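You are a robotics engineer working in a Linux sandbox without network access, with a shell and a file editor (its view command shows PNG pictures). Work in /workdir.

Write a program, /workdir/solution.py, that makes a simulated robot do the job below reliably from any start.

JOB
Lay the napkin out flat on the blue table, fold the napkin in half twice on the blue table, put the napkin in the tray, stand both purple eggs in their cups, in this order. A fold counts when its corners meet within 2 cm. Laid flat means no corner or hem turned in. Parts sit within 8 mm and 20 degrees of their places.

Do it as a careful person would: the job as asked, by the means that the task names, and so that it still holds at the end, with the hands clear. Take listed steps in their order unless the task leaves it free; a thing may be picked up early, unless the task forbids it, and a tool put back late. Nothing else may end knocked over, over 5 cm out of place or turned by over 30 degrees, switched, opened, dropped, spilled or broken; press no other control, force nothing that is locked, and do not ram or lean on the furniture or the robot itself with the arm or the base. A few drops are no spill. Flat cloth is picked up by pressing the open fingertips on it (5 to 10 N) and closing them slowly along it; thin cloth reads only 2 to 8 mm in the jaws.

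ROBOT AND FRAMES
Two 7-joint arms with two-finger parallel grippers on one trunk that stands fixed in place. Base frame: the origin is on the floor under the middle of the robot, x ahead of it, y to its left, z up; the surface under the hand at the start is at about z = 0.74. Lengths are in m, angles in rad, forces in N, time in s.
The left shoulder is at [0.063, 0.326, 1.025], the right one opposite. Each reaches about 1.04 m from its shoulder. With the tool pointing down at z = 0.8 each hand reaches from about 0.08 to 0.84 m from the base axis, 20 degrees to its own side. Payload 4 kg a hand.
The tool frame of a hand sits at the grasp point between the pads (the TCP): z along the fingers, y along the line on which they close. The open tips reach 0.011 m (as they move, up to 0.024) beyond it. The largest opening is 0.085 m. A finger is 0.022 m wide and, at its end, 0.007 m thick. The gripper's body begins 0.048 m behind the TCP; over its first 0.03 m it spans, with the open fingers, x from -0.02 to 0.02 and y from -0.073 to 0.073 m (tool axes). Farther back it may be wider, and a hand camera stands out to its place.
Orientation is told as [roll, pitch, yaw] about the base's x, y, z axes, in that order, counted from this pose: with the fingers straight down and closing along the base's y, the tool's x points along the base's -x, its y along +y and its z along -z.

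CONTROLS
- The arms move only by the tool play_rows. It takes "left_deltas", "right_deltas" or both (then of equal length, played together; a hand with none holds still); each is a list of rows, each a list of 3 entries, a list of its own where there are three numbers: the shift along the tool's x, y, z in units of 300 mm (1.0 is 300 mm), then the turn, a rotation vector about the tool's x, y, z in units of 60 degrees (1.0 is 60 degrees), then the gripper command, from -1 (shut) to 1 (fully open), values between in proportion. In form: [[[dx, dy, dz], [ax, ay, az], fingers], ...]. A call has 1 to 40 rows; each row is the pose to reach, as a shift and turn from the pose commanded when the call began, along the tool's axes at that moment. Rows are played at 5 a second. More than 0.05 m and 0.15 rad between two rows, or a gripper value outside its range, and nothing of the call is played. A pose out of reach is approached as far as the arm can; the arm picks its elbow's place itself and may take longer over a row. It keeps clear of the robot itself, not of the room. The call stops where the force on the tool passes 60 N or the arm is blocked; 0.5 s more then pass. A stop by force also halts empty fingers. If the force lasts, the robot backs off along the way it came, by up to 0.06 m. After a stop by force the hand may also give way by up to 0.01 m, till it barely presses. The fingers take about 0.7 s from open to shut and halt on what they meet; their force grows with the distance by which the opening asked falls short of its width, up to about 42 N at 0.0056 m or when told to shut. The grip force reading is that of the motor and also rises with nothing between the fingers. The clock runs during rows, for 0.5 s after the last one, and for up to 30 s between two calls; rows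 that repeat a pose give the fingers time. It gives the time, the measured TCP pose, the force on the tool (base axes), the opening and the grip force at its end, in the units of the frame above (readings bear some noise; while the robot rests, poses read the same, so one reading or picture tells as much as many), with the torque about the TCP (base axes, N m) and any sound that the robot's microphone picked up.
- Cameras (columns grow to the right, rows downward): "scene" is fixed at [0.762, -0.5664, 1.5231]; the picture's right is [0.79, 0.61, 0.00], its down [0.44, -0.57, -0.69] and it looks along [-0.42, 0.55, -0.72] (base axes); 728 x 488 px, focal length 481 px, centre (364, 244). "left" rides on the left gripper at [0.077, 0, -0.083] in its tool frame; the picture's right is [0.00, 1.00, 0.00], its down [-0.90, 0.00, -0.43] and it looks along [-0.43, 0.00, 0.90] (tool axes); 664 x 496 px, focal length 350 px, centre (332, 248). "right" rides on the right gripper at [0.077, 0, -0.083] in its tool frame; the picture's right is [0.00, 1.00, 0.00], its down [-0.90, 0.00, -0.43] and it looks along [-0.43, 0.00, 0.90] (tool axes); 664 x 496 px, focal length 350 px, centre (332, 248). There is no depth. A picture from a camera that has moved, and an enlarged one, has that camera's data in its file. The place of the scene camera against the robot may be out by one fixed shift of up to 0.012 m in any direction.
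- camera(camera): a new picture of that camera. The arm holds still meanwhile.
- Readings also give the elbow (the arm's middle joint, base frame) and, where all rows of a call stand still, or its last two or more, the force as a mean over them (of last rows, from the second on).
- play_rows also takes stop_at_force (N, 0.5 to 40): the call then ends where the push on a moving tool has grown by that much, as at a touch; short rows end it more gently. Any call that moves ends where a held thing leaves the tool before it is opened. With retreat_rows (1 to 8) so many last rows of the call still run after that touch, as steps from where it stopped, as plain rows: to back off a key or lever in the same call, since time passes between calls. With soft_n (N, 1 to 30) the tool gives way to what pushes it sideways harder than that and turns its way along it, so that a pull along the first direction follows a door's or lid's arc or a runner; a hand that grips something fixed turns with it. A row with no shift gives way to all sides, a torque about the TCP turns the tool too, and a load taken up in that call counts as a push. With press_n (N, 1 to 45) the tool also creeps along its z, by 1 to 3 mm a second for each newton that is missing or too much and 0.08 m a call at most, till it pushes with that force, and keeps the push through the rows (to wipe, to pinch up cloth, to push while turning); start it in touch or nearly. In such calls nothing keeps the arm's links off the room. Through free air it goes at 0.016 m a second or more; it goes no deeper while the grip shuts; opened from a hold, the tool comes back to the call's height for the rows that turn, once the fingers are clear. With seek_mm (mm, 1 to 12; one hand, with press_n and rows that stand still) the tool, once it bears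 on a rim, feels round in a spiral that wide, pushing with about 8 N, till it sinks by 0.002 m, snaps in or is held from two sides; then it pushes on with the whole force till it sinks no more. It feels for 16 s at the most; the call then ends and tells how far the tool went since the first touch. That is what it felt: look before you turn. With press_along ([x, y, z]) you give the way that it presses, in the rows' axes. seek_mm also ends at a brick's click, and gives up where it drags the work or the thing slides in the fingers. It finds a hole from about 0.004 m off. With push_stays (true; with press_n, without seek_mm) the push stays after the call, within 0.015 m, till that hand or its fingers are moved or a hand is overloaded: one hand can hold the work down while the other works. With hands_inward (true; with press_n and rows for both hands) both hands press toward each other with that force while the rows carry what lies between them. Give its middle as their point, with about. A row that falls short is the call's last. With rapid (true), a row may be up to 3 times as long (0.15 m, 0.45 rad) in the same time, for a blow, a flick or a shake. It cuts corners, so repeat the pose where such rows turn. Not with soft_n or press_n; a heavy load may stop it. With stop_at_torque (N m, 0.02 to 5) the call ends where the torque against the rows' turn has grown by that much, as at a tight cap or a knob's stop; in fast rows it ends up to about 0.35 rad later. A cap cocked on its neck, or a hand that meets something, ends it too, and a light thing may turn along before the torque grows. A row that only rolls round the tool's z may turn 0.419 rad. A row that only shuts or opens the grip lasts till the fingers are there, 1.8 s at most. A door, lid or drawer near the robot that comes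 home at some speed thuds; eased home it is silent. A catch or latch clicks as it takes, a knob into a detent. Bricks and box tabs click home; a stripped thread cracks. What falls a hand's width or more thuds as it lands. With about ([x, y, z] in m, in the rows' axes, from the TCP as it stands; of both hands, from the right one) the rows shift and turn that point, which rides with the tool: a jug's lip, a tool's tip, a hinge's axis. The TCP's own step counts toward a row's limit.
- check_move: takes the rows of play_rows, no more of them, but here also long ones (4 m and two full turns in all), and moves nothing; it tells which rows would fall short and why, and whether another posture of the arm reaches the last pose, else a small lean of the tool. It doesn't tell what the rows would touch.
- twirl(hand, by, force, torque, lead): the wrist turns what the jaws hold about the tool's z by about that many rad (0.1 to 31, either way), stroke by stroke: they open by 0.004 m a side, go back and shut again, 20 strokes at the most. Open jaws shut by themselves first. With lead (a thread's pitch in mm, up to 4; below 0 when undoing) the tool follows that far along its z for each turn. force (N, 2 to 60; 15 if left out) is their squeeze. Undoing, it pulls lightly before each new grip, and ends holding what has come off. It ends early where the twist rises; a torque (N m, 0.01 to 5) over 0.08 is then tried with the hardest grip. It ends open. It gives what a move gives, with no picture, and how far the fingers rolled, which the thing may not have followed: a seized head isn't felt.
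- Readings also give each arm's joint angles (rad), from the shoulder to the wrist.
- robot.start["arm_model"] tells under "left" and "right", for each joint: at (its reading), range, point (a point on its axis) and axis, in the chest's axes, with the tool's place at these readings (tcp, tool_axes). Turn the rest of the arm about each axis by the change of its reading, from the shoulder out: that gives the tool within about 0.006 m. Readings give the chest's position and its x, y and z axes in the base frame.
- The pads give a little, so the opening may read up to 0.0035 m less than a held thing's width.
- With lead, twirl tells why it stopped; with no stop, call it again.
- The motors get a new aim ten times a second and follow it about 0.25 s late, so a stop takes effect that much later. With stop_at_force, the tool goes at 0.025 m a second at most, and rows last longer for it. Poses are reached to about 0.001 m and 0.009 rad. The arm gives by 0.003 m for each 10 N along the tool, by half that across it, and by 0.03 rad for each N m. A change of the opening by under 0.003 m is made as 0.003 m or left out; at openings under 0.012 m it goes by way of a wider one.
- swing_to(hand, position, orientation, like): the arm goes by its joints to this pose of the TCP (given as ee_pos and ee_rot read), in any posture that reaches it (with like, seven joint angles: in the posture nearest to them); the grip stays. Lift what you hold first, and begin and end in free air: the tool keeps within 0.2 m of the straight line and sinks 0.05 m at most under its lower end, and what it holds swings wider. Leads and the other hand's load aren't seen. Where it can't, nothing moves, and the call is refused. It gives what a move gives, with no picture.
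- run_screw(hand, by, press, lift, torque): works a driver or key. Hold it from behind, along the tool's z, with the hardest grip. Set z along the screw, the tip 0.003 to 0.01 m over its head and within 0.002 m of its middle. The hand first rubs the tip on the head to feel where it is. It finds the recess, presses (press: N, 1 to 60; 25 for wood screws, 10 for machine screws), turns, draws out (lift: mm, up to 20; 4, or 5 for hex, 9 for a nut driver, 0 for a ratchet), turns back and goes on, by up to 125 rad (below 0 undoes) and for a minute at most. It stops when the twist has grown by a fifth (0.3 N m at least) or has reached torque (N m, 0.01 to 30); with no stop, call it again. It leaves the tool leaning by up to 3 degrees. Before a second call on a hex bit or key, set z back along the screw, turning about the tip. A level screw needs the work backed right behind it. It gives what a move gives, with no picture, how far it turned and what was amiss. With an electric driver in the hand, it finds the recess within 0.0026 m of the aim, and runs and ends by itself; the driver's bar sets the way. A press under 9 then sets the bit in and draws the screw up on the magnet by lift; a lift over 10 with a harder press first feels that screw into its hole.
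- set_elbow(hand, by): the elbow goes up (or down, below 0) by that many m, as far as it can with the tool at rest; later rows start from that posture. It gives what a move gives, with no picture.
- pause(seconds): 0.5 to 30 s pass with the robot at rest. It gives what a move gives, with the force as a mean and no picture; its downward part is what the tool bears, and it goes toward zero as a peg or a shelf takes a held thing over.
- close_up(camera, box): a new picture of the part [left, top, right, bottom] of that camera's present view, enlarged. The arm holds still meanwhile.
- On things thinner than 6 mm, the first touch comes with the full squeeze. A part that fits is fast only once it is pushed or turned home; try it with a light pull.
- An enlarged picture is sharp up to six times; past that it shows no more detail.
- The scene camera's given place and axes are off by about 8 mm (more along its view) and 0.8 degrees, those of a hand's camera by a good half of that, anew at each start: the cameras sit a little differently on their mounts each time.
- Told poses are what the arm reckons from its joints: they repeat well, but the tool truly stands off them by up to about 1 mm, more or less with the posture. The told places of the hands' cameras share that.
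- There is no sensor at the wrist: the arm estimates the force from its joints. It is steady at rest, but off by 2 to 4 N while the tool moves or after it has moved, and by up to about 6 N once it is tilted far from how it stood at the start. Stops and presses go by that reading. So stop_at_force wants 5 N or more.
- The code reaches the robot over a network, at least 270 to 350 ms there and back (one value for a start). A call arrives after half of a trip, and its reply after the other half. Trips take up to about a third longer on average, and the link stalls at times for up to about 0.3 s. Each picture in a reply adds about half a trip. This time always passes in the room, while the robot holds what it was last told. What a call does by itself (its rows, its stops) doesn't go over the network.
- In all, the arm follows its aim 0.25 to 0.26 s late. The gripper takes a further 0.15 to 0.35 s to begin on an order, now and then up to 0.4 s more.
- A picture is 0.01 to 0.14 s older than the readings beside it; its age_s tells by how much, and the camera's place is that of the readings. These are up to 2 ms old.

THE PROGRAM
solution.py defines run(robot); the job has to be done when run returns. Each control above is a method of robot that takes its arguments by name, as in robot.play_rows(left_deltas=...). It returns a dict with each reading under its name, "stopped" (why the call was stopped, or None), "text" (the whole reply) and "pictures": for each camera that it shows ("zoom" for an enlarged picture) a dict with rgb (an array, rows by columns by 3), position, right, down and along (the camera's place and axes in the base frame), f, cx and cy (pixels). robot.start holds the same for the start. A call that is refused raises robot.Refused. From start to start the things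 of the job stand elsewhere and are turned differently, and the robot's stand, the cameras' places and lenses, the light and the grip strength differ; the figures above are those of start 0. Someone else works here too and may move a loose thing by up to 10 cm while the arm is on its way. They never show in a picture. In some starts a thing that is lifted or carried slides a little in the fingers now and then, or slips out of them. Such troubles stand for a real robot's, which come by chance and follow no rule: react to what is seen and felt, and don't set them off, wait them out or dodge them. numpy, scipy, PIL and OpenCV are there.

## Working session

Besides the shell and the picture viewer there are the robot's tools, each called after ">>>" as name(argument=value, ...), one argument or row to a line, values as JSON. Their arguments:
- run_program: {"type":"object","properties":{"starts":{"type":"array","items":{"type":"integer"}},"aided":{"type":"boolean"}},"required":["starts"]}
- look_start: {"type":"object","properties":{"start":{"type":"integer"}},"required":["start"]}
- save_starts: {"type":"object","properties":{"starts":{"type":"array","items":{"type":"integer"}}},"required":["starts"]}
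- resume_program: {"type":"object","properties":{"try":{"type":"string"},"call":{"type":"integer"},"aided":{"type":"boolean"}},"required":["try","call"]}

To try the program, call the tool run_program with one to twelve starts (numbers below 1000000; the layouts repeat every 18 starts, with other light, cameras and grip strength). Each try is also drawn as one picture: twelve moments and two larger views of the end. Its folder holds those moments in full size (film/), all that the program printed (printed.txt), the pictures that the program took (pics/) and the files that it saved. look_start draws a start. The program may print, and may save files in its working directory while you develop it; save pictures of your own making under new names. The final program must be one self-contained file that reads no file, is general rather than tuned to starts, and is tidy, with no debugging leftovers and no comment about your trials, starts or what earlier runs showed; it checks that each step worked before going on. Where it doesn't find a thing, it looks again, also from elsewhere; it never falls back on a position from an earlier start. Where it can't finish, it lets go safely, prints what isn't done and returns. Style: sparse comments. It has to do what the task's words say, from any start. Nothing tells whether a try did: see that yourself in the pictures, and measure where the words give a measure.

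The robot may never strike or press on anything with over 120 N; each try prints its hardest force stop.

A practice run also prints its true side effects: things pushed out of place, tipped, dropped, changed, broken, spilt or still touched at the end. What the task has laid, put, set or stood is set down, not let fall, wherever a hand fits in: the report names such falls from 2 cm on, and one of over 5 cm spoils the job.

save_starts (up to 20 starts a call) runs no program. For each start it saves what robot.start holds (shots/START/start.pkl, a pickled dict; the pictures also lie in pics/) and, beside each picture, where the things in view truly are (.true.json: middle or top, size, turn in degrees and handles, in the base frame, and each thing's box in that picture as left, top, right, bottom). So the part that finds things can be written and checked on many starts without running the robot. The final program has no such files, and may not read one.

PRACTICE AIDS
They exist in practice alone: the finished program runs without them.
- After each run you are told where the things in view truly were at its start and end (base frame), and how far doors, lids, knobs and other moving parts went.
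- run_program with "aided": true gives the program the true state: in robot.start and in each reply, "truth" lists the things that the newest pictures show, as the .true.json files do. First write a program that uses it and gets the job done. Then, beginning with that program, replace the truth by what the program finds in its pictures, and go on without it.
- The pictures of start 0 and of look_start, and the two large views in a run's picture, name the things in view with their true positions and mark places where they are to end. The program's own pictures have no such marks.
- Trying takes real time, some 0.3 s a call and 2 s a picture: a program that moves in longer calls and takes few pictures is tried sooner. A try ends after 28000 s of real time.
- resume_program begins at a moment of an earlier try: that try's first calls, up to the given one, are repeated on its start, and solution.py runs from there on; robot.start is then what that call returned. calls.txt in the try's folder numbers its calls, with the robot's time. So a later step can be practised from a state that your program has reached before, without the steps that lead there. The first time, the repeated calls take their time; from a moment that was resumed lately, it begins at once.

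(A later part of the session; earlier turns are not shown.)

>>> run_program(
  starts=[27,33,39,35,34,26,20,23,28,30,36,37],
  aided=true,
)

```text
start 27: the program ran to its end; ended at 291 s after 90 calls; force stops 0; side effects: none; picture: runs/078_start27/film.png
truly, at the start (base frame, m): napkin middle [0.484, 0.236, 0.755], its own corners [[0.448, 0.221, 0.741], [0.393, 0.289, 0.745], [0.506, 0.329, 0.741], [0.594, 0.114, 0.741]], 32% lying open; blue table top [0.547, 0.398, 0.74], turned 90.0 degrees; breakfast tray top [0.402, -0.08, 0.745], turned -90.0 degrees; purple egg middle [0.264, -0.277, 0.761], turned 26.0 degrees; purple egg middle [0.595, -0.292, 0.761], turned 42.0 degrees; double egg cup middle [0.525, -0.08, 0.76], turned 90.0 degrees; tray middle [0.402, -0.08, 0.75], turned -90.0 degrees; green iced cake middle [0.367, 0.6, 0.752], turned -175.0 degrees; drying stand middle [0.437, -0.265, 0.747], turned -180.0 degrees; pink cake box right back ear middle [0.488, 0.692, 0.741], turned to 0.0 degrees (shut 90.0, open 0.0); pink cake box right lid wing middle [0.574, 0.702, 0.741], turned to 0.0 degrees (shut 90.0, open 0.0); pink cake box right side middle [0.4, 0.692, 0.741], turned to 0.0 degrees (shut 90.0, open 0.0); pink cake box right front ear middle [0.31, 0.692, 0.741], turned to -0.0 degrees (shut 90.0, open 0.0); pink cake box lid middle [0.572, 0.8, 0.741], turned to -0.0 degrees (shut 90.0, open 0.0); pink cake box back wall middle [0.489, 0.8, 0.741], turned to -0.0 degrees (shut 90.0, open 0.0); pink cake box lid flap middle [0.65, 0.8, 0.741], turned to 0.0 degrees (shut 90.0, open 0.0)
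truly, at the end (base frame, m): napkin middle [0.384, 0.247, 0.742], its own corners [[0.314, 0.066, 0.752], [0.298, 0.41, 0.746], [0.295, 0.422, 0.741], [0.306, 0.072, 0.742]], 48% lying open; blue table top [0.547, 0.398, 0.74], turned 90.0 degrees; breakfast tray top [0.405, -0.099, 0.745], turned -88.0 degrees; purple egg middle [0.264, -0.277, 0.761], turned 26.0 degrees; purple egg middle [0.595, -0.292, 0.761], turned 42.0 degrees; tray middle [0.405, -0.099, 0.75], turned -88.0 degrees; double egg cup middle [0.528, -0.095, 0.76], turned 92.0 degrees; drying stand middle [0.437, -0.265, 0.747], turned -180.0 degrees
truly, parts that move: pink cake box right back ear turns from 90 (shut) to 0 (open) degrees: 0 at the start, 0 to 0 on the way, 0 at the end; pink cake box right lid wing turns from 90 (shut) to 0 (open) degrees: 0 at the start, 0 to 0 on the way, 0 at the end; pink cake box right side turns from 90 (shut) to 0 (open) degrees: 0 at the start, 0 to 0 on the way, 0 at the end; pink cake box right front ear turns from 90 (shut) to 0 (open) degrees: -0 at the start, -0 to -0 on the way, -0 at the end; pink cake box lid turns from 90 (shut) to 0 (open) degrees: -0 at the start, -0 to -0 on the way, -0 at the end; pink cake box back wall turns from 90 (shut) to 0 (open) degrees: -0 at the start, -0 to -0 on the way, -0 at the end; pink cake box lid flap turns from 90 (shut) to 0 (open) degrees: 0 at the start, 0 to 0 on the way, 0 at the end; pink cake box front wall turns from 90 (shut) to 0 (open) degrees: -0 at the start, -0 to -0 on the way, -0 at the end

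start 33: the program ran to its end; ended at 333 s after 109 calls; force stops 0; side effects: none; picture: runs/078_start33/film.png
truly, at the start (base frame, m): napkin middle [0.662, 0.328, 0.759], its own corners [[0.63, 0.313, 0.741], [0.563, 0.351, 0.741], [0.654, 0.423, 0.741], [0.798, 0.253, 0.741]], 28% lying open; blue table top [0.697, 0.398, 0.74], turned 90.0 degrees; breakfast tray top [0.552, -0.08, 0.745], turned -90.0 degrees; purple egg middle [0.423, -0.273, 0.761], turned 0.0 degrees; purple egg middle [0.777, -0.271, 0.761], turned 17.0 degrees; green iced cake middle [0.517, 0.6, 0.752], turned -175.0 degrees
truly, at the end (base frame, m): napkin middle [0.556, -0.09, 0.749], its own corners [[0.476, 0.008, 0.749], [0.46, -0.021, 0.747], [0.463, -0.015, 0.746], [0.476, -0.018, 0.759]], 26% lying open; blue table top [0.697, 0.398, 0.74], turned 90.0 degrees; breakfast tray top [0.552, -0.08, 0.745], turned -90.0 degrees; purple egg middle [0.423, -0.273, 0.761], turned 0.0 degrees; purple egg middle [0.777, -0.271, 0.761], turned 17.0 degrees; pink cake box right front ear middle [0.46, 0.692, 0.741], turned to -0.0 degrees (shut 90.0, open 0.0); green iced cake middle [0.517, 0.6, 0.752], turned -175.0 degrees; pink cake box right side middle [0.55, 0.692, 0.741], turned to 0.0 degrees (shut 90.0, open 0.0); pink cake box inner wall middle [0.413, 0.8, 0.741], turned to 0.0 degrees (shut 90.0, open 0.0); pink cake box wall top middle [0.437, 0.8, 0.741], turned to -0.0 degrees (shut 90.0, open 0.0); pink cake box front wall middle [0.462, 0.8, 0.741], turned to -0.0 degrees (shut 90.0, open 0.0); pink cake box middle [0.55, 0.8, 0.741], turned -90.0 degrees; pink cake box right back ear middle [0.638, 0.692, 0.741], turned to 0.0 degrees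 (shut 90.0, open 0.0); pink cake box left front ear middle [0.46, 0.908, 0.741], turned to -0.0 degrees (shut 90.0, open 0.0); pink cake box back wall middle [0.639, 0.8, 0.741], turned to -0.0 degrees (shut 90.0, open 0.0); pink cake box left side middle [0.55, 0.908, 0.741], turned to 0.0 degrees (shut 90.0, open 0.0)
truly, parts that move: pink cake box right back ear turns from 90 (shut) to 0 (open) degrees: 0 at the start, 0 to 0 on the way, 0 at the end; pink cake box right side turns from 90 (shut) to 0 (open) degrees: 0 at the start, 0 to 0 on the way, 0 at the end; pink cake box right lid wing turns from 90 (shut) to 0 (open) degrees: 0 at the start, 0 to 0 on the way, 0 at the end; pink cake box right front ear turns from 90 (shut) to 0 (open) degrees: -0 at the start, -0 to -0 on the way, -0 at the end; pink cake box back wall turns from 90 (shut) to 0 (open) degrees: -0 at the start, -0 to -0 on the way, -0 at the end; pink cake box lid turns from 90 (shut) to 0 (open) degrees: -0 at the start, -0 to -0 on the way, -0 at the end; pink cake box lid flap turns from 90 (shut) to 0 (open) degrees: 0 at the start, 0 to 0 on the way, 0 at the end; pink cake box wall top turns from 90 (shut) to 0 (open) degrees: -0 at the start, -0 to -0 on the way, -0 at the end

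start 39: the program ran to its end; ended at 314 s after 104 calls; force stops 0; side effects: none; picture: runs/078_start39/film.png
truly, at the start (base frame, m): napkin middle [0.646, 0.212, 0.756], its own corners [[0.609, 0.199, 0.741], [0.552, 0.261, 0.751], [0.631, 0.321, 0.741], [0.769, 0.108, 0.742]], 32% lying open; blue table top [0.697, 0.348, 0.74], turned 90.0 degrees; breakfast tray top [0.552, -0.13, 0.745], turned -90.0 degrees; purple egg middle [0.442, -0.31, 0.761], turned -150.0 degrees; purple egg middle [0.77, -0.296, 0.761], turned 133.0 degrees
truly, at the end (base frame, m): napkin middle [0.56, -0.144, 0.749], its own corners [[0.464, -0.075, 0.747], [0.465, -0.075, 0.746], [0.44, -0.099, 0.748], [0.549, -0.135, 0.748]], 27% lying open; blue table top [0.697, 0.348, 0.74], turned 90.0 degrees; breakfast tray top [0.552, -0.13, 0.745], turned -90.0 degrees; purple egg middle [0.442, -0.31, 0.761], turned -150.0 degrees; purple egg middle [0.77, -0.296, 0.761], turned 133.0 degrees; green iced cake middle [0.517, 0.55, 0.752], turned -175.0 degrees; pink cake box right side middle [0.55, 0.642, 0.741], turned to 0.0 degrees (shut 90.0, open 0.0); pink cake box right back ear middle [0.638, 0.642, 0.741], turned to 0.0 degrees (shut 90.0, open 0.0); pink cake box right lid wing middle [0.724, 0.652, 0.741], turned to 0.0 degrees (shut 90.0, open 0.0); pink cake box lid middle [0.722, 0.75, 0.741], turned to -0.0 degrees (shut 90.0, open 0.0)
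truly, parts that move: pink cake box right back ear turns from 90 (shut) to 0 (open) degrees: 0 at the start, 0 to 0 on the way, 0 at the end; pink cake box right side turns from 90 (shut) to 0 (open) degrees: 0 at the start, 0 to 0 on the way, 0 at the end; pink cake box right lid wing turns from 90 (shut) to 0 (open) degrees: 0 at the start, 0 to 0 on the way, 0 at the end; pink cake box right front ear turns from 90 (shut) to 0 (open) degrees: -0 at the start, -0 to -0 on the way, -0 at the end; pink cake box lid turns from 90 (shut) to 0 (open) degrees: -0 at the start, -0 to -0 on the way, -0 at the end; pink cake box lid flap turns from 90 (shut) to 0 (open) degrees: 0 at the start, 0 to 0 on the way, 0 at the end

start 35: the program ran to its end; ended at 398 s after 139 calls; force stops 1, the hardest at 60 N; side effects: none; picture: runs/078_start35/film.png
truly, at the start (base frame, m): napkin middle [0.564, 0.164, 0.757], its own corners [[0.535, 0.14, 0.741], [0.455, 0.169, 0.751], [0.535, 0.283, 0.741], [0.733, 0.122, 0.741]], 34% lying open; blue table top [0.697, 0.248, 0.74], turned 90.0 degrees; breakfast tray top [0.552, -0.23, 0.745], turned -90.0 degrees; purple egg middle [0.463, -0.431, 0.761], turned -137.0 degrees; purple egg middle [0.654, -0.402, 0.775], turned 89.0 degrees; tray middle [0.552, -0.23, 0.75], turned -90.0 degrees; green iced cake middle [0.517, 0.45, 0.752], turned -175.0 degrees; drying stand middle [0.62, -0.402, 0.747], turned 179.0 degrees; double egg cup middle [0.675, -0.23, 0.76], turned 90.0 degrees
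truly, at the end (base frame, m): napkin middle [0.56, -0.234, 0.749], its own corners [[0.481, -0.148, 0.752], [0.457, -0.165, 0.748], [0.473, -0.155, 0.752], [0.479, -0.151, 0.752]], 25% lying open; blue table top [0.697, 0.248, 0.74], turned 90.0 degrees; breakfast tray top [0.552, -0.23, 0.745], turned -90.0 degrees; purple egg middle [0.463, -0.431, 0.761], turned -137.0 degrees; purple egg middle [0.654, -0.402, 0.775], turned 89.0 degrees; pink cake box right front ear middle [0.46, 0.542, 0.741], turned to -0.0 degrees (shut 90.0, open 0.0); green iced cake middle [0.517, 0.45, 0.752], turned -175.0 degrees; pink cake box right side middle [0.55, 0.542, 0.741], turned to 0.0 degrees (shut 90.0, open 0.0); pink cake box inner wall middle [0.412, 0.65, 0.741], turned to 0.0 degrees (shut 90.0, open 0.0); pink cake box front wall middle [0.462, 0.65, 0.741], turned to -0.0 degrees (shut 90.0, open 0.0); pink cake box right lid wing middle [0.724, 0.552, 0.741], turned to 0.0 degrees (shut 90.0, open 0.0)
truly, parts that move: pink cake box right front ear turns from 90 (shut) to 0 (open) degrees: -0 at the start, -0 to -0 on the way, -0 at the end; pink cake box right side turns from 90 (shut) to 0 (open) degrees: 0 at the start, 0 to 0 on the way, 0 at the end; pink cake box right back ear turns from 90 (shut) to 0 (open) degrees: 0 at the start, 0 to 0 on the way, 0 at the end; pink cake box right lid wing turns from 90 (shut) to 0 (open) degrees: 0 at the start, 0 to 0 on the way, 0 at the end; pink cake box front wall turns from 90 (shut) to 0 (open) degrees: -0 at the start, -0 to -0 on the way, -0 at the end; pink cake box inner wall turns from 90 (shut) to 0 (open) degrees: 0 at the start, 0 to 0 on the way, 0 at the end; pink cake box wall top turns from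 90 (shut) to 0 (open) degrees: -0 at the start, -0 to -0 on the way, -0 at the end

start 34: the program ran to its end; ended at 357 s after 117 calls; force stops 0; side effects: none; picture: runs/078_start34/film.png
truly, at the start (base frame, m): napkin middle [0.508, 0.107, 0.756], its own corners [[0.49, 0.076, 0.74], [0.428, 0.056, 0.745], [0.402, 0.193, 0.741], [0.671, 0.115, 0.742]], 36% lying open; blue table top [0.547, 0.198, 0.74], turned 90.0 degrees; breakfast tray top [0.402, -0.28, 0.745], turned -90.0 degrees; purple egg middle [0.355, -0.54, 0.761], turned -165.0 degrees; purple egg middle [0.527, -0.501, 0.775], turned 89.0 degrees; double egg cup middle [0.525, -0.28, 0.76], turned 90.0 degrees; drying stand middle [0.493, -0.501, 0.747], turned 179.0 degrees; tray middle [0.402, -0.28, 0.75], turned -90.0 degrees; green iced cake middle [0.367, 0.4, 0.752], turned -175.0 degrees
truly, at the end (base frame, m): napkin middle [0.412, -0.292, 0.749], its own corners [[0.335, -0.21, 0.755], [0.305, -0.232, 0.747], [0.31, -0.228, 0.758], [0.328, -0.211, 0.753]], 25% lying open; blue table top [0.547, 0.198, 0.74], turned 90.0 degrees; breakfast tray top [0.402, -0.28, 0.745], turned -90.0 degrees; purple egg middle [0.355, -0.54, 0.761], turned -165.0 degrees; purple egg middle [0.527, -0.501, 0.775], turned 89.0 degrees; green iced cake middle [0.367, 0.4, 0.752], turned -175.0 degrees; pink cake box right side middle [0.4, 0.492, 0.741], turned to 0.0 degrees (shut 90.0, open 0.0); pink cake box right back ear middle [0.488, 0.492, 0.741], turned to 0.0 degrees (shut 90.0, open 0.0); pink cake box right front ear middle [0.31, 0.492, 0.741], turned to -0.0 degrees (shut 90.0, open 0.0); pink cake box middle [0.4, 0.6, 0.741], turned -90.0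 degrees; pink cake box right lid wing middle [0.574, 0.502, 0.741], turned to 0.0 degrees (shut 90.0, open 0.0); pink cake box back wall middle [0.489, 0.6, 0.741], turned to -0.0 degrees (shut 90.0, open 0.0); pink cake box front wall middle [0.312, 0.6, 0.741], turned to -0.0 degrees (shut 90.0, open 0.0); pink cake box wall top middle [0.287, 0.6, 0.741], turned to -0.0 degrees (shut 90.0, open 0.0); pink cake box lid middle [0.572, 0.6, 0.741], turned to -0.0 degrees (shut 90.0, open 0.0); pink cake box inner wall middle [0.263, 0.6, 0.741], turned to 0.0 degrees (shut 90.0, open 0.0)
truly, parts that move: pink cake box right back ear turns from 90 (shut) to 0 (open) degrees: 0 at the start, 0 to 0 on the way, 0 at the end; pink cake box right side turns from 90 (shut) to 0 (open) degrees: 0 at the start, 0 to 0 on the way, 0 at the end; pink cake box right front ear turns from 90 (shut) to 0 (open) degrees: -0 at the start, -0 to -0 on the way, -0 at the end; pink cake box right lid wing turns from 90 (shut) to 0 (open) degrees: 0 at the start, 0 to 0 on the way, 0 at the end; pink cake box front wall turns from 90 (shut) to 0 (open) degrees: -0 at the start, -0 to -0 on the way, -0 at the end; pink cake box back wall turns from 90 (shut) to 0 (open) degrees: -0 at the start, -0 to -0 on the way, -0 at the end; pink cake box lid turns from 90 (shut) to 0 (open) degrees: -0 at the start, -0 to -0 on the way, -0 at the end; pink cake box inner wall turns from 90 (shut) to 0 (open) degrees: 0 at the start, 0 to 0 on the way, 0 at the end

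start 26: the program ran to its end; ended at 250 s after 91 calls; force stops 0; side effects: none; picture: runs/078_start26/film.png
truly, at the start (base frame, m): napkin middle [0.644, 0.104, 0.758], its own corners [[0.614, 0.079, 0.741], [0.556, 0.111, 0.785], [0.623, 0.203, 0.741], [0.796, 0.065, 0.741]], 34% lying open; blue table top [0.647, 0.198, 0.74], turned 90.0 degrees; breakfast tray top [0.502, -0.28, 0.745], turned -90.0 degrees; purple egg middle [0.443, -0.467, 0.775], turned 90.0 degrees; purple egg middle [0.778, -0.415, 0.761], turned 90.0 degrees; green iced cake middle [0.467, 0.4, 0.752], turned -175.0 degrees; drying stand middle [0.477, -0.467, 0.747], turned -180.0 degrees
truly, at the end (base frame, m): napkin middle [0.506, -0.287, 0.75], its own corners [[0.427, -0.193, 0.746], [0.408, -0.224, 0.75], [0.407, -0.219, 0.746], [0.425, -0.208, 0.76]], 26% lying open; blue table top [0.647, 0.198, 0.74], turned 90.0 degrees; breakfast tray top [0.502, -0.28, 0.745], turned -90.0 degrees; purple egg middle [0.443, -0.467, 0.775], turned 90.0 degrees; purple egg middle [0.778, -0.415, 0.761], turned 90.0 degrees; green iced cake middle [0.467, 0.4, 0.752], turned -175.0 degrees; pink cake box right front ear middle [0.41, 0.492, 0.741], turned to -0.0 degrees (shut 90.0, open 0.0); pink cake box right side middle [0.5, 0.492, 0.741], turned to 0.0 degrees (shut 90.0, open 0.0); pink cake box front wall middle [0.412, 0.6, 0.741], turned to -0.0 degrees (shut 90.0, open 0.0); pink cake box wall top middle [0.387, 0.6, 0.741], turned to -0.0 degrees (shut 90.0, open 0.0); pink cake box inner wall middle [0.362, 0.6, 0.741], turned to 0.0 degrees (shut 90.0, open 0.0); pink cake box middle [0.5, 0.6, 0.741], turned -90.0 degrees; pink cake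 box right back ear middle [0.588, 0.492, 0.741], turned to 0.0 degrees (shut 90.0, open 0.0); pink cake box back wall middle [0.588, 0.6, 0.741], turned to -0.0 degrees (shut 90.0, open 0.0); pink cake box left front ear middle [0.41, 0.708, 0.741], turned to -0.0 degrees (shut 90.0, open 0.0); pink cake box right lid wing middle [0.674, 0.502, 0.741], turned to 0.0 degrees (shut 90.0, open 0.0)
truly, parts that move: pink cake box right front ear turns from 90 (shut) to 0 (open) degrees: -0 at the start, -0 to -0 on the way, -0 at the end; pink cake box right side turns from 90 (shut) to 0 (open) degrees: 0 at the start, 0 to 0 on the way, 0 at the end; pink cake box right back ear turns from 90 (shut) to 0 (open) degrees: 0 at the start, 0 to 0 on the way, 0 at the end; pink cake box right lid wing turns from 90 (shut) to 0 (open) degrees: 0 at the start, 0 to 0 on the way, 0 at the end; pink cake box back wall turns from 90 (shut) to 0 (open) degrees: -0 at the start, -0 to -0 on the way, -0 at the end; pink cake box lid turns from 90 (shut) to 0 (open) degrees: -0 at the start, -0 to -0 on the way, -0 at the end; pink cake box lid flap turns from 90 (shut) to 0 (open) degrees: 0 at the start, 0 to 0 on the way, 0 at the end; pink cake box front wall turns from 90 (shut) to 0 (open) degrees: -0 at the start, -0 to -0 on the way, -0 at the end

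start 20: the program ran to its end; ended at 315 s after 103 calls; force stops 0; side effects: none; picture: runs/078_start20/film.png
truly, at the start (base frame, m): napkin middle [0.42, 0.152, 0.759], its own corners [[0.364, 0.134, 0.741], [0.317, 0.146, 0.758], [0.375, 0.243, 0.741], [0.597, 0.137, 0.741]], 29% lying open; blue table top [0.547, 0.248, 0.74], turned 90.0 degrees; breakfast tray top [0.402, -0.23, 0.745], turned -90.0 degrees; purple egg middle [0.417, -0.407, 0.775], turned 88.0 degrees; purple egg middle [0.484, -0.41, 0.775], turned 88.0 degrees; double egg cup middle [0.525, -0.23, 0.76], turned 90.0 degrees; tray middle [0.402, -0.23, 0.75], turned -90.0 degrees; drying stand middle [0.451, -0.408, 0.747], turned 178.0 degrees; green iced cake middle [0.367, 0.45, 0.752], turned -175.0 degrees
truly, at the end (base frame, m): napkin middle [0.425, 0.218, 0.744], its own corners [[0.375, 0.325, 0.741], [0.314, 0.281, 0.745], [0.323, 0.294, 0.741], [0.37, 0.306, 0.744]], 28% lying open; blue table top [0.547, 0.248, 0.74], turned 90.0 degrees; breakfast tray top [0.402, -0.23, 0.745], turned -90.0 degrees; purple egg middle [0.417, -0.407, 0.775], turned 88.0 degrees; purple egg middle [0.484, -0.41, 0.775], turned 88.0 degrees; tray middle [0.402, -0.23, 0.75], turned -90.0 degrees; double egg cup middle [0.525, -0.23, 0.76], turned 90.0 degrees; drying stand middle [0.451, -0.408, 0.747], turned 178.0 degrees
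truly, parts that move: pink cake box right back ear turns from 90 (shut) to 0 (open) degrees: 0 at the start, 0 to 0 on the way, 0 at the end; pink cake box right side turns from 90 (shut) to 0 (open) degrees: 0 at the start, 0 to 0 on the way, 0 at the end; pink cake box right front ear turns from 90 (shut) to 0 (open) degrees: -0 at the start, -0 to -0 on the way, -0 at the end; pink cake box right lid wing turns from 90 (shut) to 0 (open) degrees: 0 at the start, 0 to 0 on the way, 0 at the end; pink cake box back wall turns from 90 (shut) to 0 (open) degrees: -0 at the start, -0 to -0 on the way, -0 at the end; pink cake box front wall turns from 90 (shut) to 0 (open) degrees: -0 at the start, -0 to -0 on the way, -0 at the end; pink cake box wall top turns from 90 (shut) to 0 (open) degrees: -0 at the start, -0 to -0 on the way, -0 at the end; pink cake box lid flap turns from 90 (shut) to 0 (open) degrees: 0 at the start, 0 to 0 on the way, 0 at the end

start 23: the program ran to its end; ended at 400 s after 143 calls; force stops 0; side effects: none; picture: runs/078_start23/film.png
truly, at the start (base frame, m): napkin middle [0.564, 0.33, 0.757], its own corners [[0.537, 0.293, 0.741], [0.465, 0.333, 0.766], [0.503, 0.449, 0.741], [0.707, 0.273, 0.741]], 32% lying open; blue table top [0.597, 0.348, 0.74], turned 90.0 degrees; breakfast tray top [0.452, -0.13, 0.745], turned -90.0 degrees; purple egg middle [0.4, -0.347, 0.761], turned -173.0 degrees; purple egg middle [0.607, -0.322, 0.775], turned 83.0 degrees; tray middle [0.452, -0.13, 0.75], turned -90.0 degrees; double egg cup middle [0.575, -0.13, 0.76], turned 90.0 degrees; drying stand middle [0.573, -0.318, 0.747], turned 173.0 degrees; green iced cake middle [0.417, 0.55, 0.752], turned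 -175.0 degrees
truly, at the end (base frame, m): napkin middle [0.456, -0.14, 0.751], its own corners [[0.374, -0.067, 0.755], [0.348, -0.09, 0.747], [0.349, -0.082, 0.747], [0.354, -0.075, 0.751]], 24% lying open; blue table top [0.597, 0.348, 0.74], turned 90.0 degrees; breakfast tray top [0.452, -0.13, 0.745], turned -90.0 degrees; purple egg middle [0.4, -0.347, 0.761], turned -173.0 degrees; purple egg middle [0.607, -0.322, 0.775], turned 83.0 degrees; green iced cake middle [0.417, 0.55, 0.752], turned -175.0 degrees; pink cake box right side middle [0.45, 0.642, 0.741], turned to 0.0 degrees (shut 90.0, open 0.0); pink cake box right front ear middle [0.36, 0.642, 0.741], turned to -0.0 degrees (shut 90.0, open 0.0); pink cake box right back ear middle [0.538, 0.642, 0.741], turned to 0.0 degrees (shut 90.0, open 0.0); pink cake box middle [0.45, 0.75, 0.741], turned -90.0 degrees; pink cake box front wall middle [0.362, 0.75, 0.741], turned to -0.0 degrees (shut 90.0, open 0.0); pink cake box wall top middle [0.337, 0.75, 0.741], turned to -0.0 degrees (shut 90.0, open 0.0); pink cake box inner wall middle [0.312, 0.75, 0.741], turned to 0.0 degrees (shut 90.0, open 0.0); pink cake box back wall middle [0.538, 0.75, 0.741], turned to -0.0 degrees (shut 90.0, open 0.0); pink cake box right lid wing middle [0.624, 0.652, 0.741], turned to 0.0 degrees (shut 90.0, open 0.0); pink cake box lid middle [0.621, 0.75, 0.741], turned to -0.0 degrees (shut 90.0, open 0.0)
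truly, parts that move: pink cake box right side turns from 90 (shut) to 0 (open) degrees: 0 at the start, 0 to 0 on the way, 0 at the end; pink cake box right back ear turns from 90 (shut) to 0 (open) degrees: 0 at the start, 0 to 0 on the way, 0 at the end; pink cake box right front ear turns from 90 (shut) to 0 (open) degrees: -0 at the start, -0 to -0 on the way, -0 at the end; pink cake box right lid wing turns from 90 (shut) to 0 (open) degrees: 0 at the start, 0 to 0 on the way, 0 at the end; pink cake box back wall turns from 90 (shut) to 0 (open) degrees: -0 at the start, -0 to -0 on the way, -0 at the end; pink cake box lid turns from 90 (shut) to 0 (open) degrees: -0 at the start, -0 to -0 on the way, -0 at the end; pink cake box front wall turns from 90 (shut) to 0 (open) degrees: -0 at the start, -0 to -0 on the way, -0 at the end; pink cake box lid flap turns from 90 (shut) to 0 (open) degrees: 0 at the start, 0 to 0 on the way, 0 at the end

start 28: the program ran to its end; ended at 436 s after 137 calls; force stops 0; side effects: none; picture: runs/078_start28/film.png
truly, at the start (base frame, m): napkin middle [0.544, 0.262, 0.756], its own corners [[0.505, 0.252, 0.741], [0.444, 0.294, 0.748], [0.549, 0.363, 0.741], [0.69, 0.18, 0.743]], 33% lying open; blue table top [0.547, 0.348, 0.74], turned 90.0 degrees; breakfast tray top [0.402, -0.13, 0.745], turned -90.0 degrees; purple egg middle [0.353, -0.31, 0.775], turned 70.0 degrees; purple egg middle [0.65, -0.268, 0.761], turned 25.0 degrees; double egg cup middle [0.525, -0.13, 0.76], turned 90.0 degrees; tray middle [0.402, -0.13, 0.75], turned -90.0 degrees; drying stand middle [0.384, -0.322, 0.747], turned 160.0 degrees; green iced cake middle [0.367, 0.55, 0.752], turned -175.0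 degrees
truly, at the end (base frame, m): napkin middle [0.503, 0.262, 0.743], its own corners [[0.382, 0.078, 0.747], [0.342, 0.424, 0.742], [0.644, 0.441, 0.743], [0.656, 0.095, 0.741]], 79% lying open; blue table top [0.547, 0.348, 0.74], turned 90.0 degrees; breakfast tray top [0.402, -0.13, 0.745], turned -90.0 degrees; purple egg middle [0.353, -0.31, 0.775], turned 70.0 degrees; purple egg middle [0.65, -0.268, 0.761], turned 25.0 degrees; tray middle [0.402, -0.13, 0.75], turned -90.0 degrees; double egg cup middle [0.525, -0.13, 0.76], turned 90.0 degrees; drying stand middle [0.384, -0.322, 0.747], turned 160.0 degrees
truly, parts that move: pink cake box right back ear turns from 90 (shut) to 0 (open) degrees: 0 at the start, 0 to 0 on the way, 0 at the end; pink cake box right lid wing turns from 90 (shut) to 0 (open) degrees: 0 at the start, 0 to 0 on the way, 0 at the end; pink cake box right side turns from 90 (shut) to 0 (open) degrees: 0 at the start, 0 to 0 on the way, 0 at the end; pink cake box right front ear turns from 90 (shut) to 0 (open) degrees: -0 at the start, -0 to -0 on the way, -0 at the end; pink cake box lid turns from 90 (shut) to 0 (open) degrees: -0 at the start, -0 to -0 on the way, -0 at the end; pink cake box back wall turns from 90 (shut) to 0 (open) degrees: -0 at the start, -0 to -0 on the way, -0 at the end; pink cake box lid flap turns from 90 (shut) to 0 (open) degrees: 0 at the start, 0 to 0 on the way, 0 at the end; pink cake box front wall turns from 90 (shut) to 0 (open) degrees: -0 at the start, -0 to -0 on the way, -0 at the end

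start 30: the program ran to its end; ended at 322 s after 106 calls; force stops 0; side effects: none; picture: runs/078_start30/film.png
truly, at the start (base frame, m): napkin middle [0.517, 0.199, 0.758], its own corners [[0.492, 0.151, 0.741], [0.405, 0.19, 0.751], [0.485, 0.29, 0.74], [0.679, 0.183, 0.741]], 30% lying open; blue table top [0.547, 0.298, 0.74], turned 90.0 degrees; breakfast tray top [0.402, -0.18, 0.745], turned -90.0 degrees; purple egg middle [0.627, -0.377, 0.761], turned 65.0 degrees; purple egg middle [0.32, -0.406, 0.761], turned -14.0 degrees; double egg cup middle [0.525, -0.18, 0.76], turned 90.0 degrees; tray middle [0.402, -0.18, 0.75], turned -90.0 degrees; drying stand middle [0.437, -0.365, 0.747], turned -180.0 degrees; green iced cake middle [0.367, 0.5, 0.752], turned -175.0 degrees; pink cake box right back ear middle [0.488, 0.592, 0.741], turned to 0.0 degrees (shut 90.0, open 0.0); pink cake box right side middle [0.4, 0.592, 0.741], turned to 0.0 degrees (shut 90.0, open 0.0); pink cake box right lid wing middle [0.574, 0.602, 0.741], turned to 0.0 degrees (shut 90.0, open 0.0)
truly, at the end (base frame, m): napkin middle [0.4, -0.194, 0.749], its own corners [[0.359, -0.072, 0.746], [0.337, -0.102, 0.748], [0.336, -0.1, 0.746], [0.364, -0.078, 0.749]], 26% lying open; blue table top [0.547, 0.298, 0.74], turned 90.0 degrees; breakfast tray top [0.396, -0.189, 0.745], turned -93.0 degrees; purple egg middle [0.627, -0.377, 0.761], turned 65.0 degrees; purple egg middle [0.32, -0.406, 0.761], turned -14.0 degrees; green iced cake middle [0.367, 0.5, 0.752], turned -175.0 degrees; pink cake box right side middle [0.4, 0.592, 0.741], turned to 0.0 degrees (shut 90.0, open 0.0); pink cake box right back ear middle [0.488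, 0.592, 0.741], turned to 0.0 degrees (shut 90.0, open 0.0); pink cake box right front ear middle [0.31, 0.592, 0.741], turned to -0.0 degrees (shut 90.0, open 0.0); pink cake box right lid wing middle [0.574, 0.602, 0.741], turned to 0.0 degrees (shut 90.0, open 0.0); pink cake box lid middle [0.571, 0.7, 0.741], turned to -0.0 degrees (shut 90.0, open 0.0); pink cake box inner wall middle [0.262, 0.7, 0.741], turned to 0.0 degrees (shut 90.0, open 0.0); pink cake box lid flap middle [0.65, 0.7, 0.741], turned to 0.0 degrees (shut 90.0, open 0.0); leaflet middle [0.79, 0.7, 0.873], turned -90.0 degrees
truly, parts that move: pink cake box right back ear turns from 90 (shut) to 0 (open) degrees: 0 at the start, 0 to 0 on the way, 0 at the end; pink cake box right side turns from 90 (shut) to 0 (open) degrees: 0 at the start, 0 to 0 on the way, 0 at the end; pink cake box right lid wing turns from 90 (shut) to 0 (open) degrees: 0 at the start, 0 to 0 on the way, 0 at the end; pink cake box right front ear turns from 90 (shut) to 0 (open) degrees: -0 at the start, -0 to -0 on the way, -0 at the end; pink cake box lid turns from 90 (shut) to 0 (open) degrees: -0 at the start, -0 to -0 on the way, -0 at the end; pink cake box lid flap turns from 90 (shut) to 0 (open) degrees: 0 at the start, 0 to 0 on the way, 0 at the end; pink cake box inner wall turns from 90 (shut) to 0 (open) degrees: 0 at the start, 0 to 0 on the way, 0 at the end

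start 36: the program ran to its end; ended at 304 s after 96 calls; force stops 0; side effects: none; picture: runs/078_start36/film.png
truly, at the start (base frame, m): napkin middle [0.569, 0.157, 0.756], its own corners [[0.532, 0.149, 0.741], [0.465, 0.186, 0.754], [0.565, 0.277, 0.741], [0.7, 0.075, 0.741]], 31% lying open; blue table top [0.597, 0.298, 0.74], turned 90.0 degrees; breakfast tray top [0.452, -0.18, 0.745], turned -90.0 degrees; purple egg middle [0.382, -0.395, 0.775], turned 90.0 degrees; purple egg middle [0.45, -0.395, 0.775], turned 90.0 degrees; double egg cup middle [0.575, -0.18, 0.76], turned 90.0 degrees; tray middle [0.452, -0.18, 0.75], turned -90.0 degrees; drying stand middle [0.416, -0.395, 0.747], turned 180.0 degrees; green iced cake middle [0.417, 0.5, 0.752], turned -175.0 degrees
truly, at the end (base frame, m): napkin middle [0.458, -0.178, 0.749], its own corners [[0.408, -0.07, 0.747], [0.396, -0.078, 0.748], [0.388, -0.08, 0.75], [0.413, -0.072, 0.749]], 25% lying open; blue table top [0.597, 0.298, 0.74], turned 90.0 degrees; breakfast tray top [0.451, -0.183, 0.745], turned -91.0 degrees; purple egg middle [0.382, -0.395, 0.775], turned 90.0 degrees; purple egg middle [0.45, -0.395, 0.775], turned 90.0 degrees; green iced cake middle [0.417, 0.5, 0.752], turned -175.0 degrees; pink cake box right side middle [0.45, 0.592, 0.741], turned to 0.0 degrees (shut 90.0, open 0.0); pink cake box right front ear middle [0.36, 0.592, 0.741], turned to -0.0 degrees (shut 90.0, open 0.0); pink cake box right back ear middle [0.538, 0.592, 0.741], turned to 0.0 degrees (shut 90.0, open 0.0); pink cake box middle [0.45, 0.7, 0.741], turned -90.0 degrees; pink cake box front wall middle [0.362, 0.7, 0.741], turned to -0.0 degrees (shut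 90.0, open 0.0); pink cake box wall top middle [0.337, 0.7, 0.741], turned to -0.0 degrees (shut 90.0, open 0.0); pink cake box inner wall middle [0.312, 0.7, 0.741], turned to 0.0 degrees (shut 90.0, open 0.0); pink cake box back wall middle [0.538, 0.7, 0.741], turned to -0.0 degrees (shut 90.0, open 0.0); pink cake box right lid wing middle [0.624, 0.602, 0.741], turned to 0.0 degrees (shut 90.0, open 0.0); pink cake box lid middle [0.621, 0.7, 0.741], turned to -0.0 degrees (shut 90.0, open 0.0)
truly, parts that move: pink cake box right side turns from 90 (shut) to 0 (open) degrees: 0 at the start, 0 to 0 on the way, 0 at the end; pink cake box right back ear turns from 90 (shut) to 0 (open) degrees: 0 at the start, 0 to 0 on the way, 0 at the end; pink cake box right lid wing turns from 90 (shut) to 0 (open) degrees: 0 at the start, 0 to 0 on the way, 0 at the end; pink cake box right front ear turns from 90 (shut) to 0 (open) degrees: -0 at the start, -0 to -0 on the way, -0 at the end; pink cake box back wall turns from 90 (shut) to 0 (open) degrees: -0 at the start, -0 to -0 on the way, -0 at the end; pink cake box lid turns from 90 (shut) to 0 (open) degrees: -0 at the start, -0 to -0 on the way, -0 at the end; pink cake box lid flap turns from 90 (shut) to 0 (open) degrees: 0 at the start, 0 to 0 on the way, 0 at the end; pink cake box left side turns from 90 (shut) to 0 (open) degrees: 0 at the start, 0 to 0 on the way, 0 at the end

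start 37: the program ran to its end; ended at 273 s after 91 calls; force stops 0; side effects: none; picture: runs/078_start37/film.png
truly, at the start (base frame, m): napkin middle [0.592, 0.152, 0.757], its own corners [[0.576, 0.114, 0.741], [0.488, 0.175, 0.751], [0.522, 0.257, 0.741], [0.732, 0.102, 0.741]], 31% lying open; blue table top [0.597, 0.248, 0.74], turned 90.0 degrees; breakfast tray top [0.452, -0.23, 0.745], turned -90.0 degrees; purple egg middle [0.346, -0.41, 0.761], turned 173.0 degrees; purple egg middle [0.666, -0.392, 0.761], turned 59.0 degrees; drying stand middle [0.487, -0.415, 0.747], turned -180.0 degrees; green iced cake middle [0.417, 0.45, 0.752], turned -175.0 degrees
truly, at the end (base frame, m): napkin middle [0.455, -0.242, 0.75], its own corners [[0.391, -0.122, 0.752], [0.369, -0.177, 0.747], [0.369, -0.174, 0.746], [0.399, -0.132, 0.762]], 27% lying open; blue table top [0.597, 0.248, 0.74], turned 90.0 degrees; breakfast tray top [0.451, -0.232, 0.745], turned -90.0 degrees; purple egg middle [0.346, -0.41, 0.761], turned 173.0 degrees; purple egg middle [0.666, -0.392, 0.761], turned 59.0 degrees; green iced cake middle [0.417, 0.45, 0.752], turned -175.0 degrees; pink cake box right side middle [0.45, 0.542, 0.741], turned to 0.0 degrees (shut 90.0, open 0.0); pink cake box right front ear middle [0.36, 0.542, 0.741], turned to -0.0 degrees (shut 90.0, open 0.0); pink cake box right back ear middle [0.538, 0.542, 0.741], turned to 0.0 degrees (shut 90.0, open 0.0); pink cake box middle [0.45, 0.65, 0.741], turned -90.0 degrees; pink cake box front wall middle [0.362, 0.65, 0.741], turned to -0.0 degrees (shut 90.0, open 0.0); pink cake box wall top middle [0.337, 0.65, 0.741], turned to -0.0 degrees (shut 90.0, open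 0.0); pink cake box inner wall middle [0.312, 0.65, 0.741], turned to 0.0 degrees (shut 90.0, open 0.0); pink cake box back wall middle [0.538, 0.65, 0.741], turned to -0.0 degrees (shut 90.0, open 0.0); pink cake box right lid wing middle [0.624, 0.552, 0.741], turned to 0.0 degrees (shut 90.0, open 0.0); pink cake box lid middle [0.621, 0.65, 0.741], turned to -0.0 degrees (shut 90.0, open 0.0)
truly, parts that move: pink cake box right side turns from 90 (shut) to 0 (open) degrees: 0 at the start, 0 to 0 on the way, 0 at the end; pink cake box right back ear turns from 90 (shut) to 0 (open) degrees: 0 at the start, 0 to 0 on the way, 0 at the end; pink cake box right front ear turns from 90 (shut) to 0 (open) degrees: -0 at the start, -0 to -0 on the way, -0 at the end; pink cake box right lid wing turns from 90 (shut) to 0 (open) degrees: 0 at the start, 0 to 0 on the way, 0 at the end; pink cake box back wall turns from 90 (shut) to 0 (open) degrees: -0 at the start, -0 to -0 on the way, -0 at the end; pink cake box lid turns from 90 (shut) to 0 (open) degrees: -0 at the start, -0 to -0 on the way, -0 at the end; pink cake box front wall turns from 90 (shut) to 0 (open) degrees: -0 at the start, -0 to -0 on the way, -0 at the end; pink cake box lid flap turns from 90 (shut) to 0 (open) degrees: 0 at the start, 0 to 0 on the way, 0 at the end
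```

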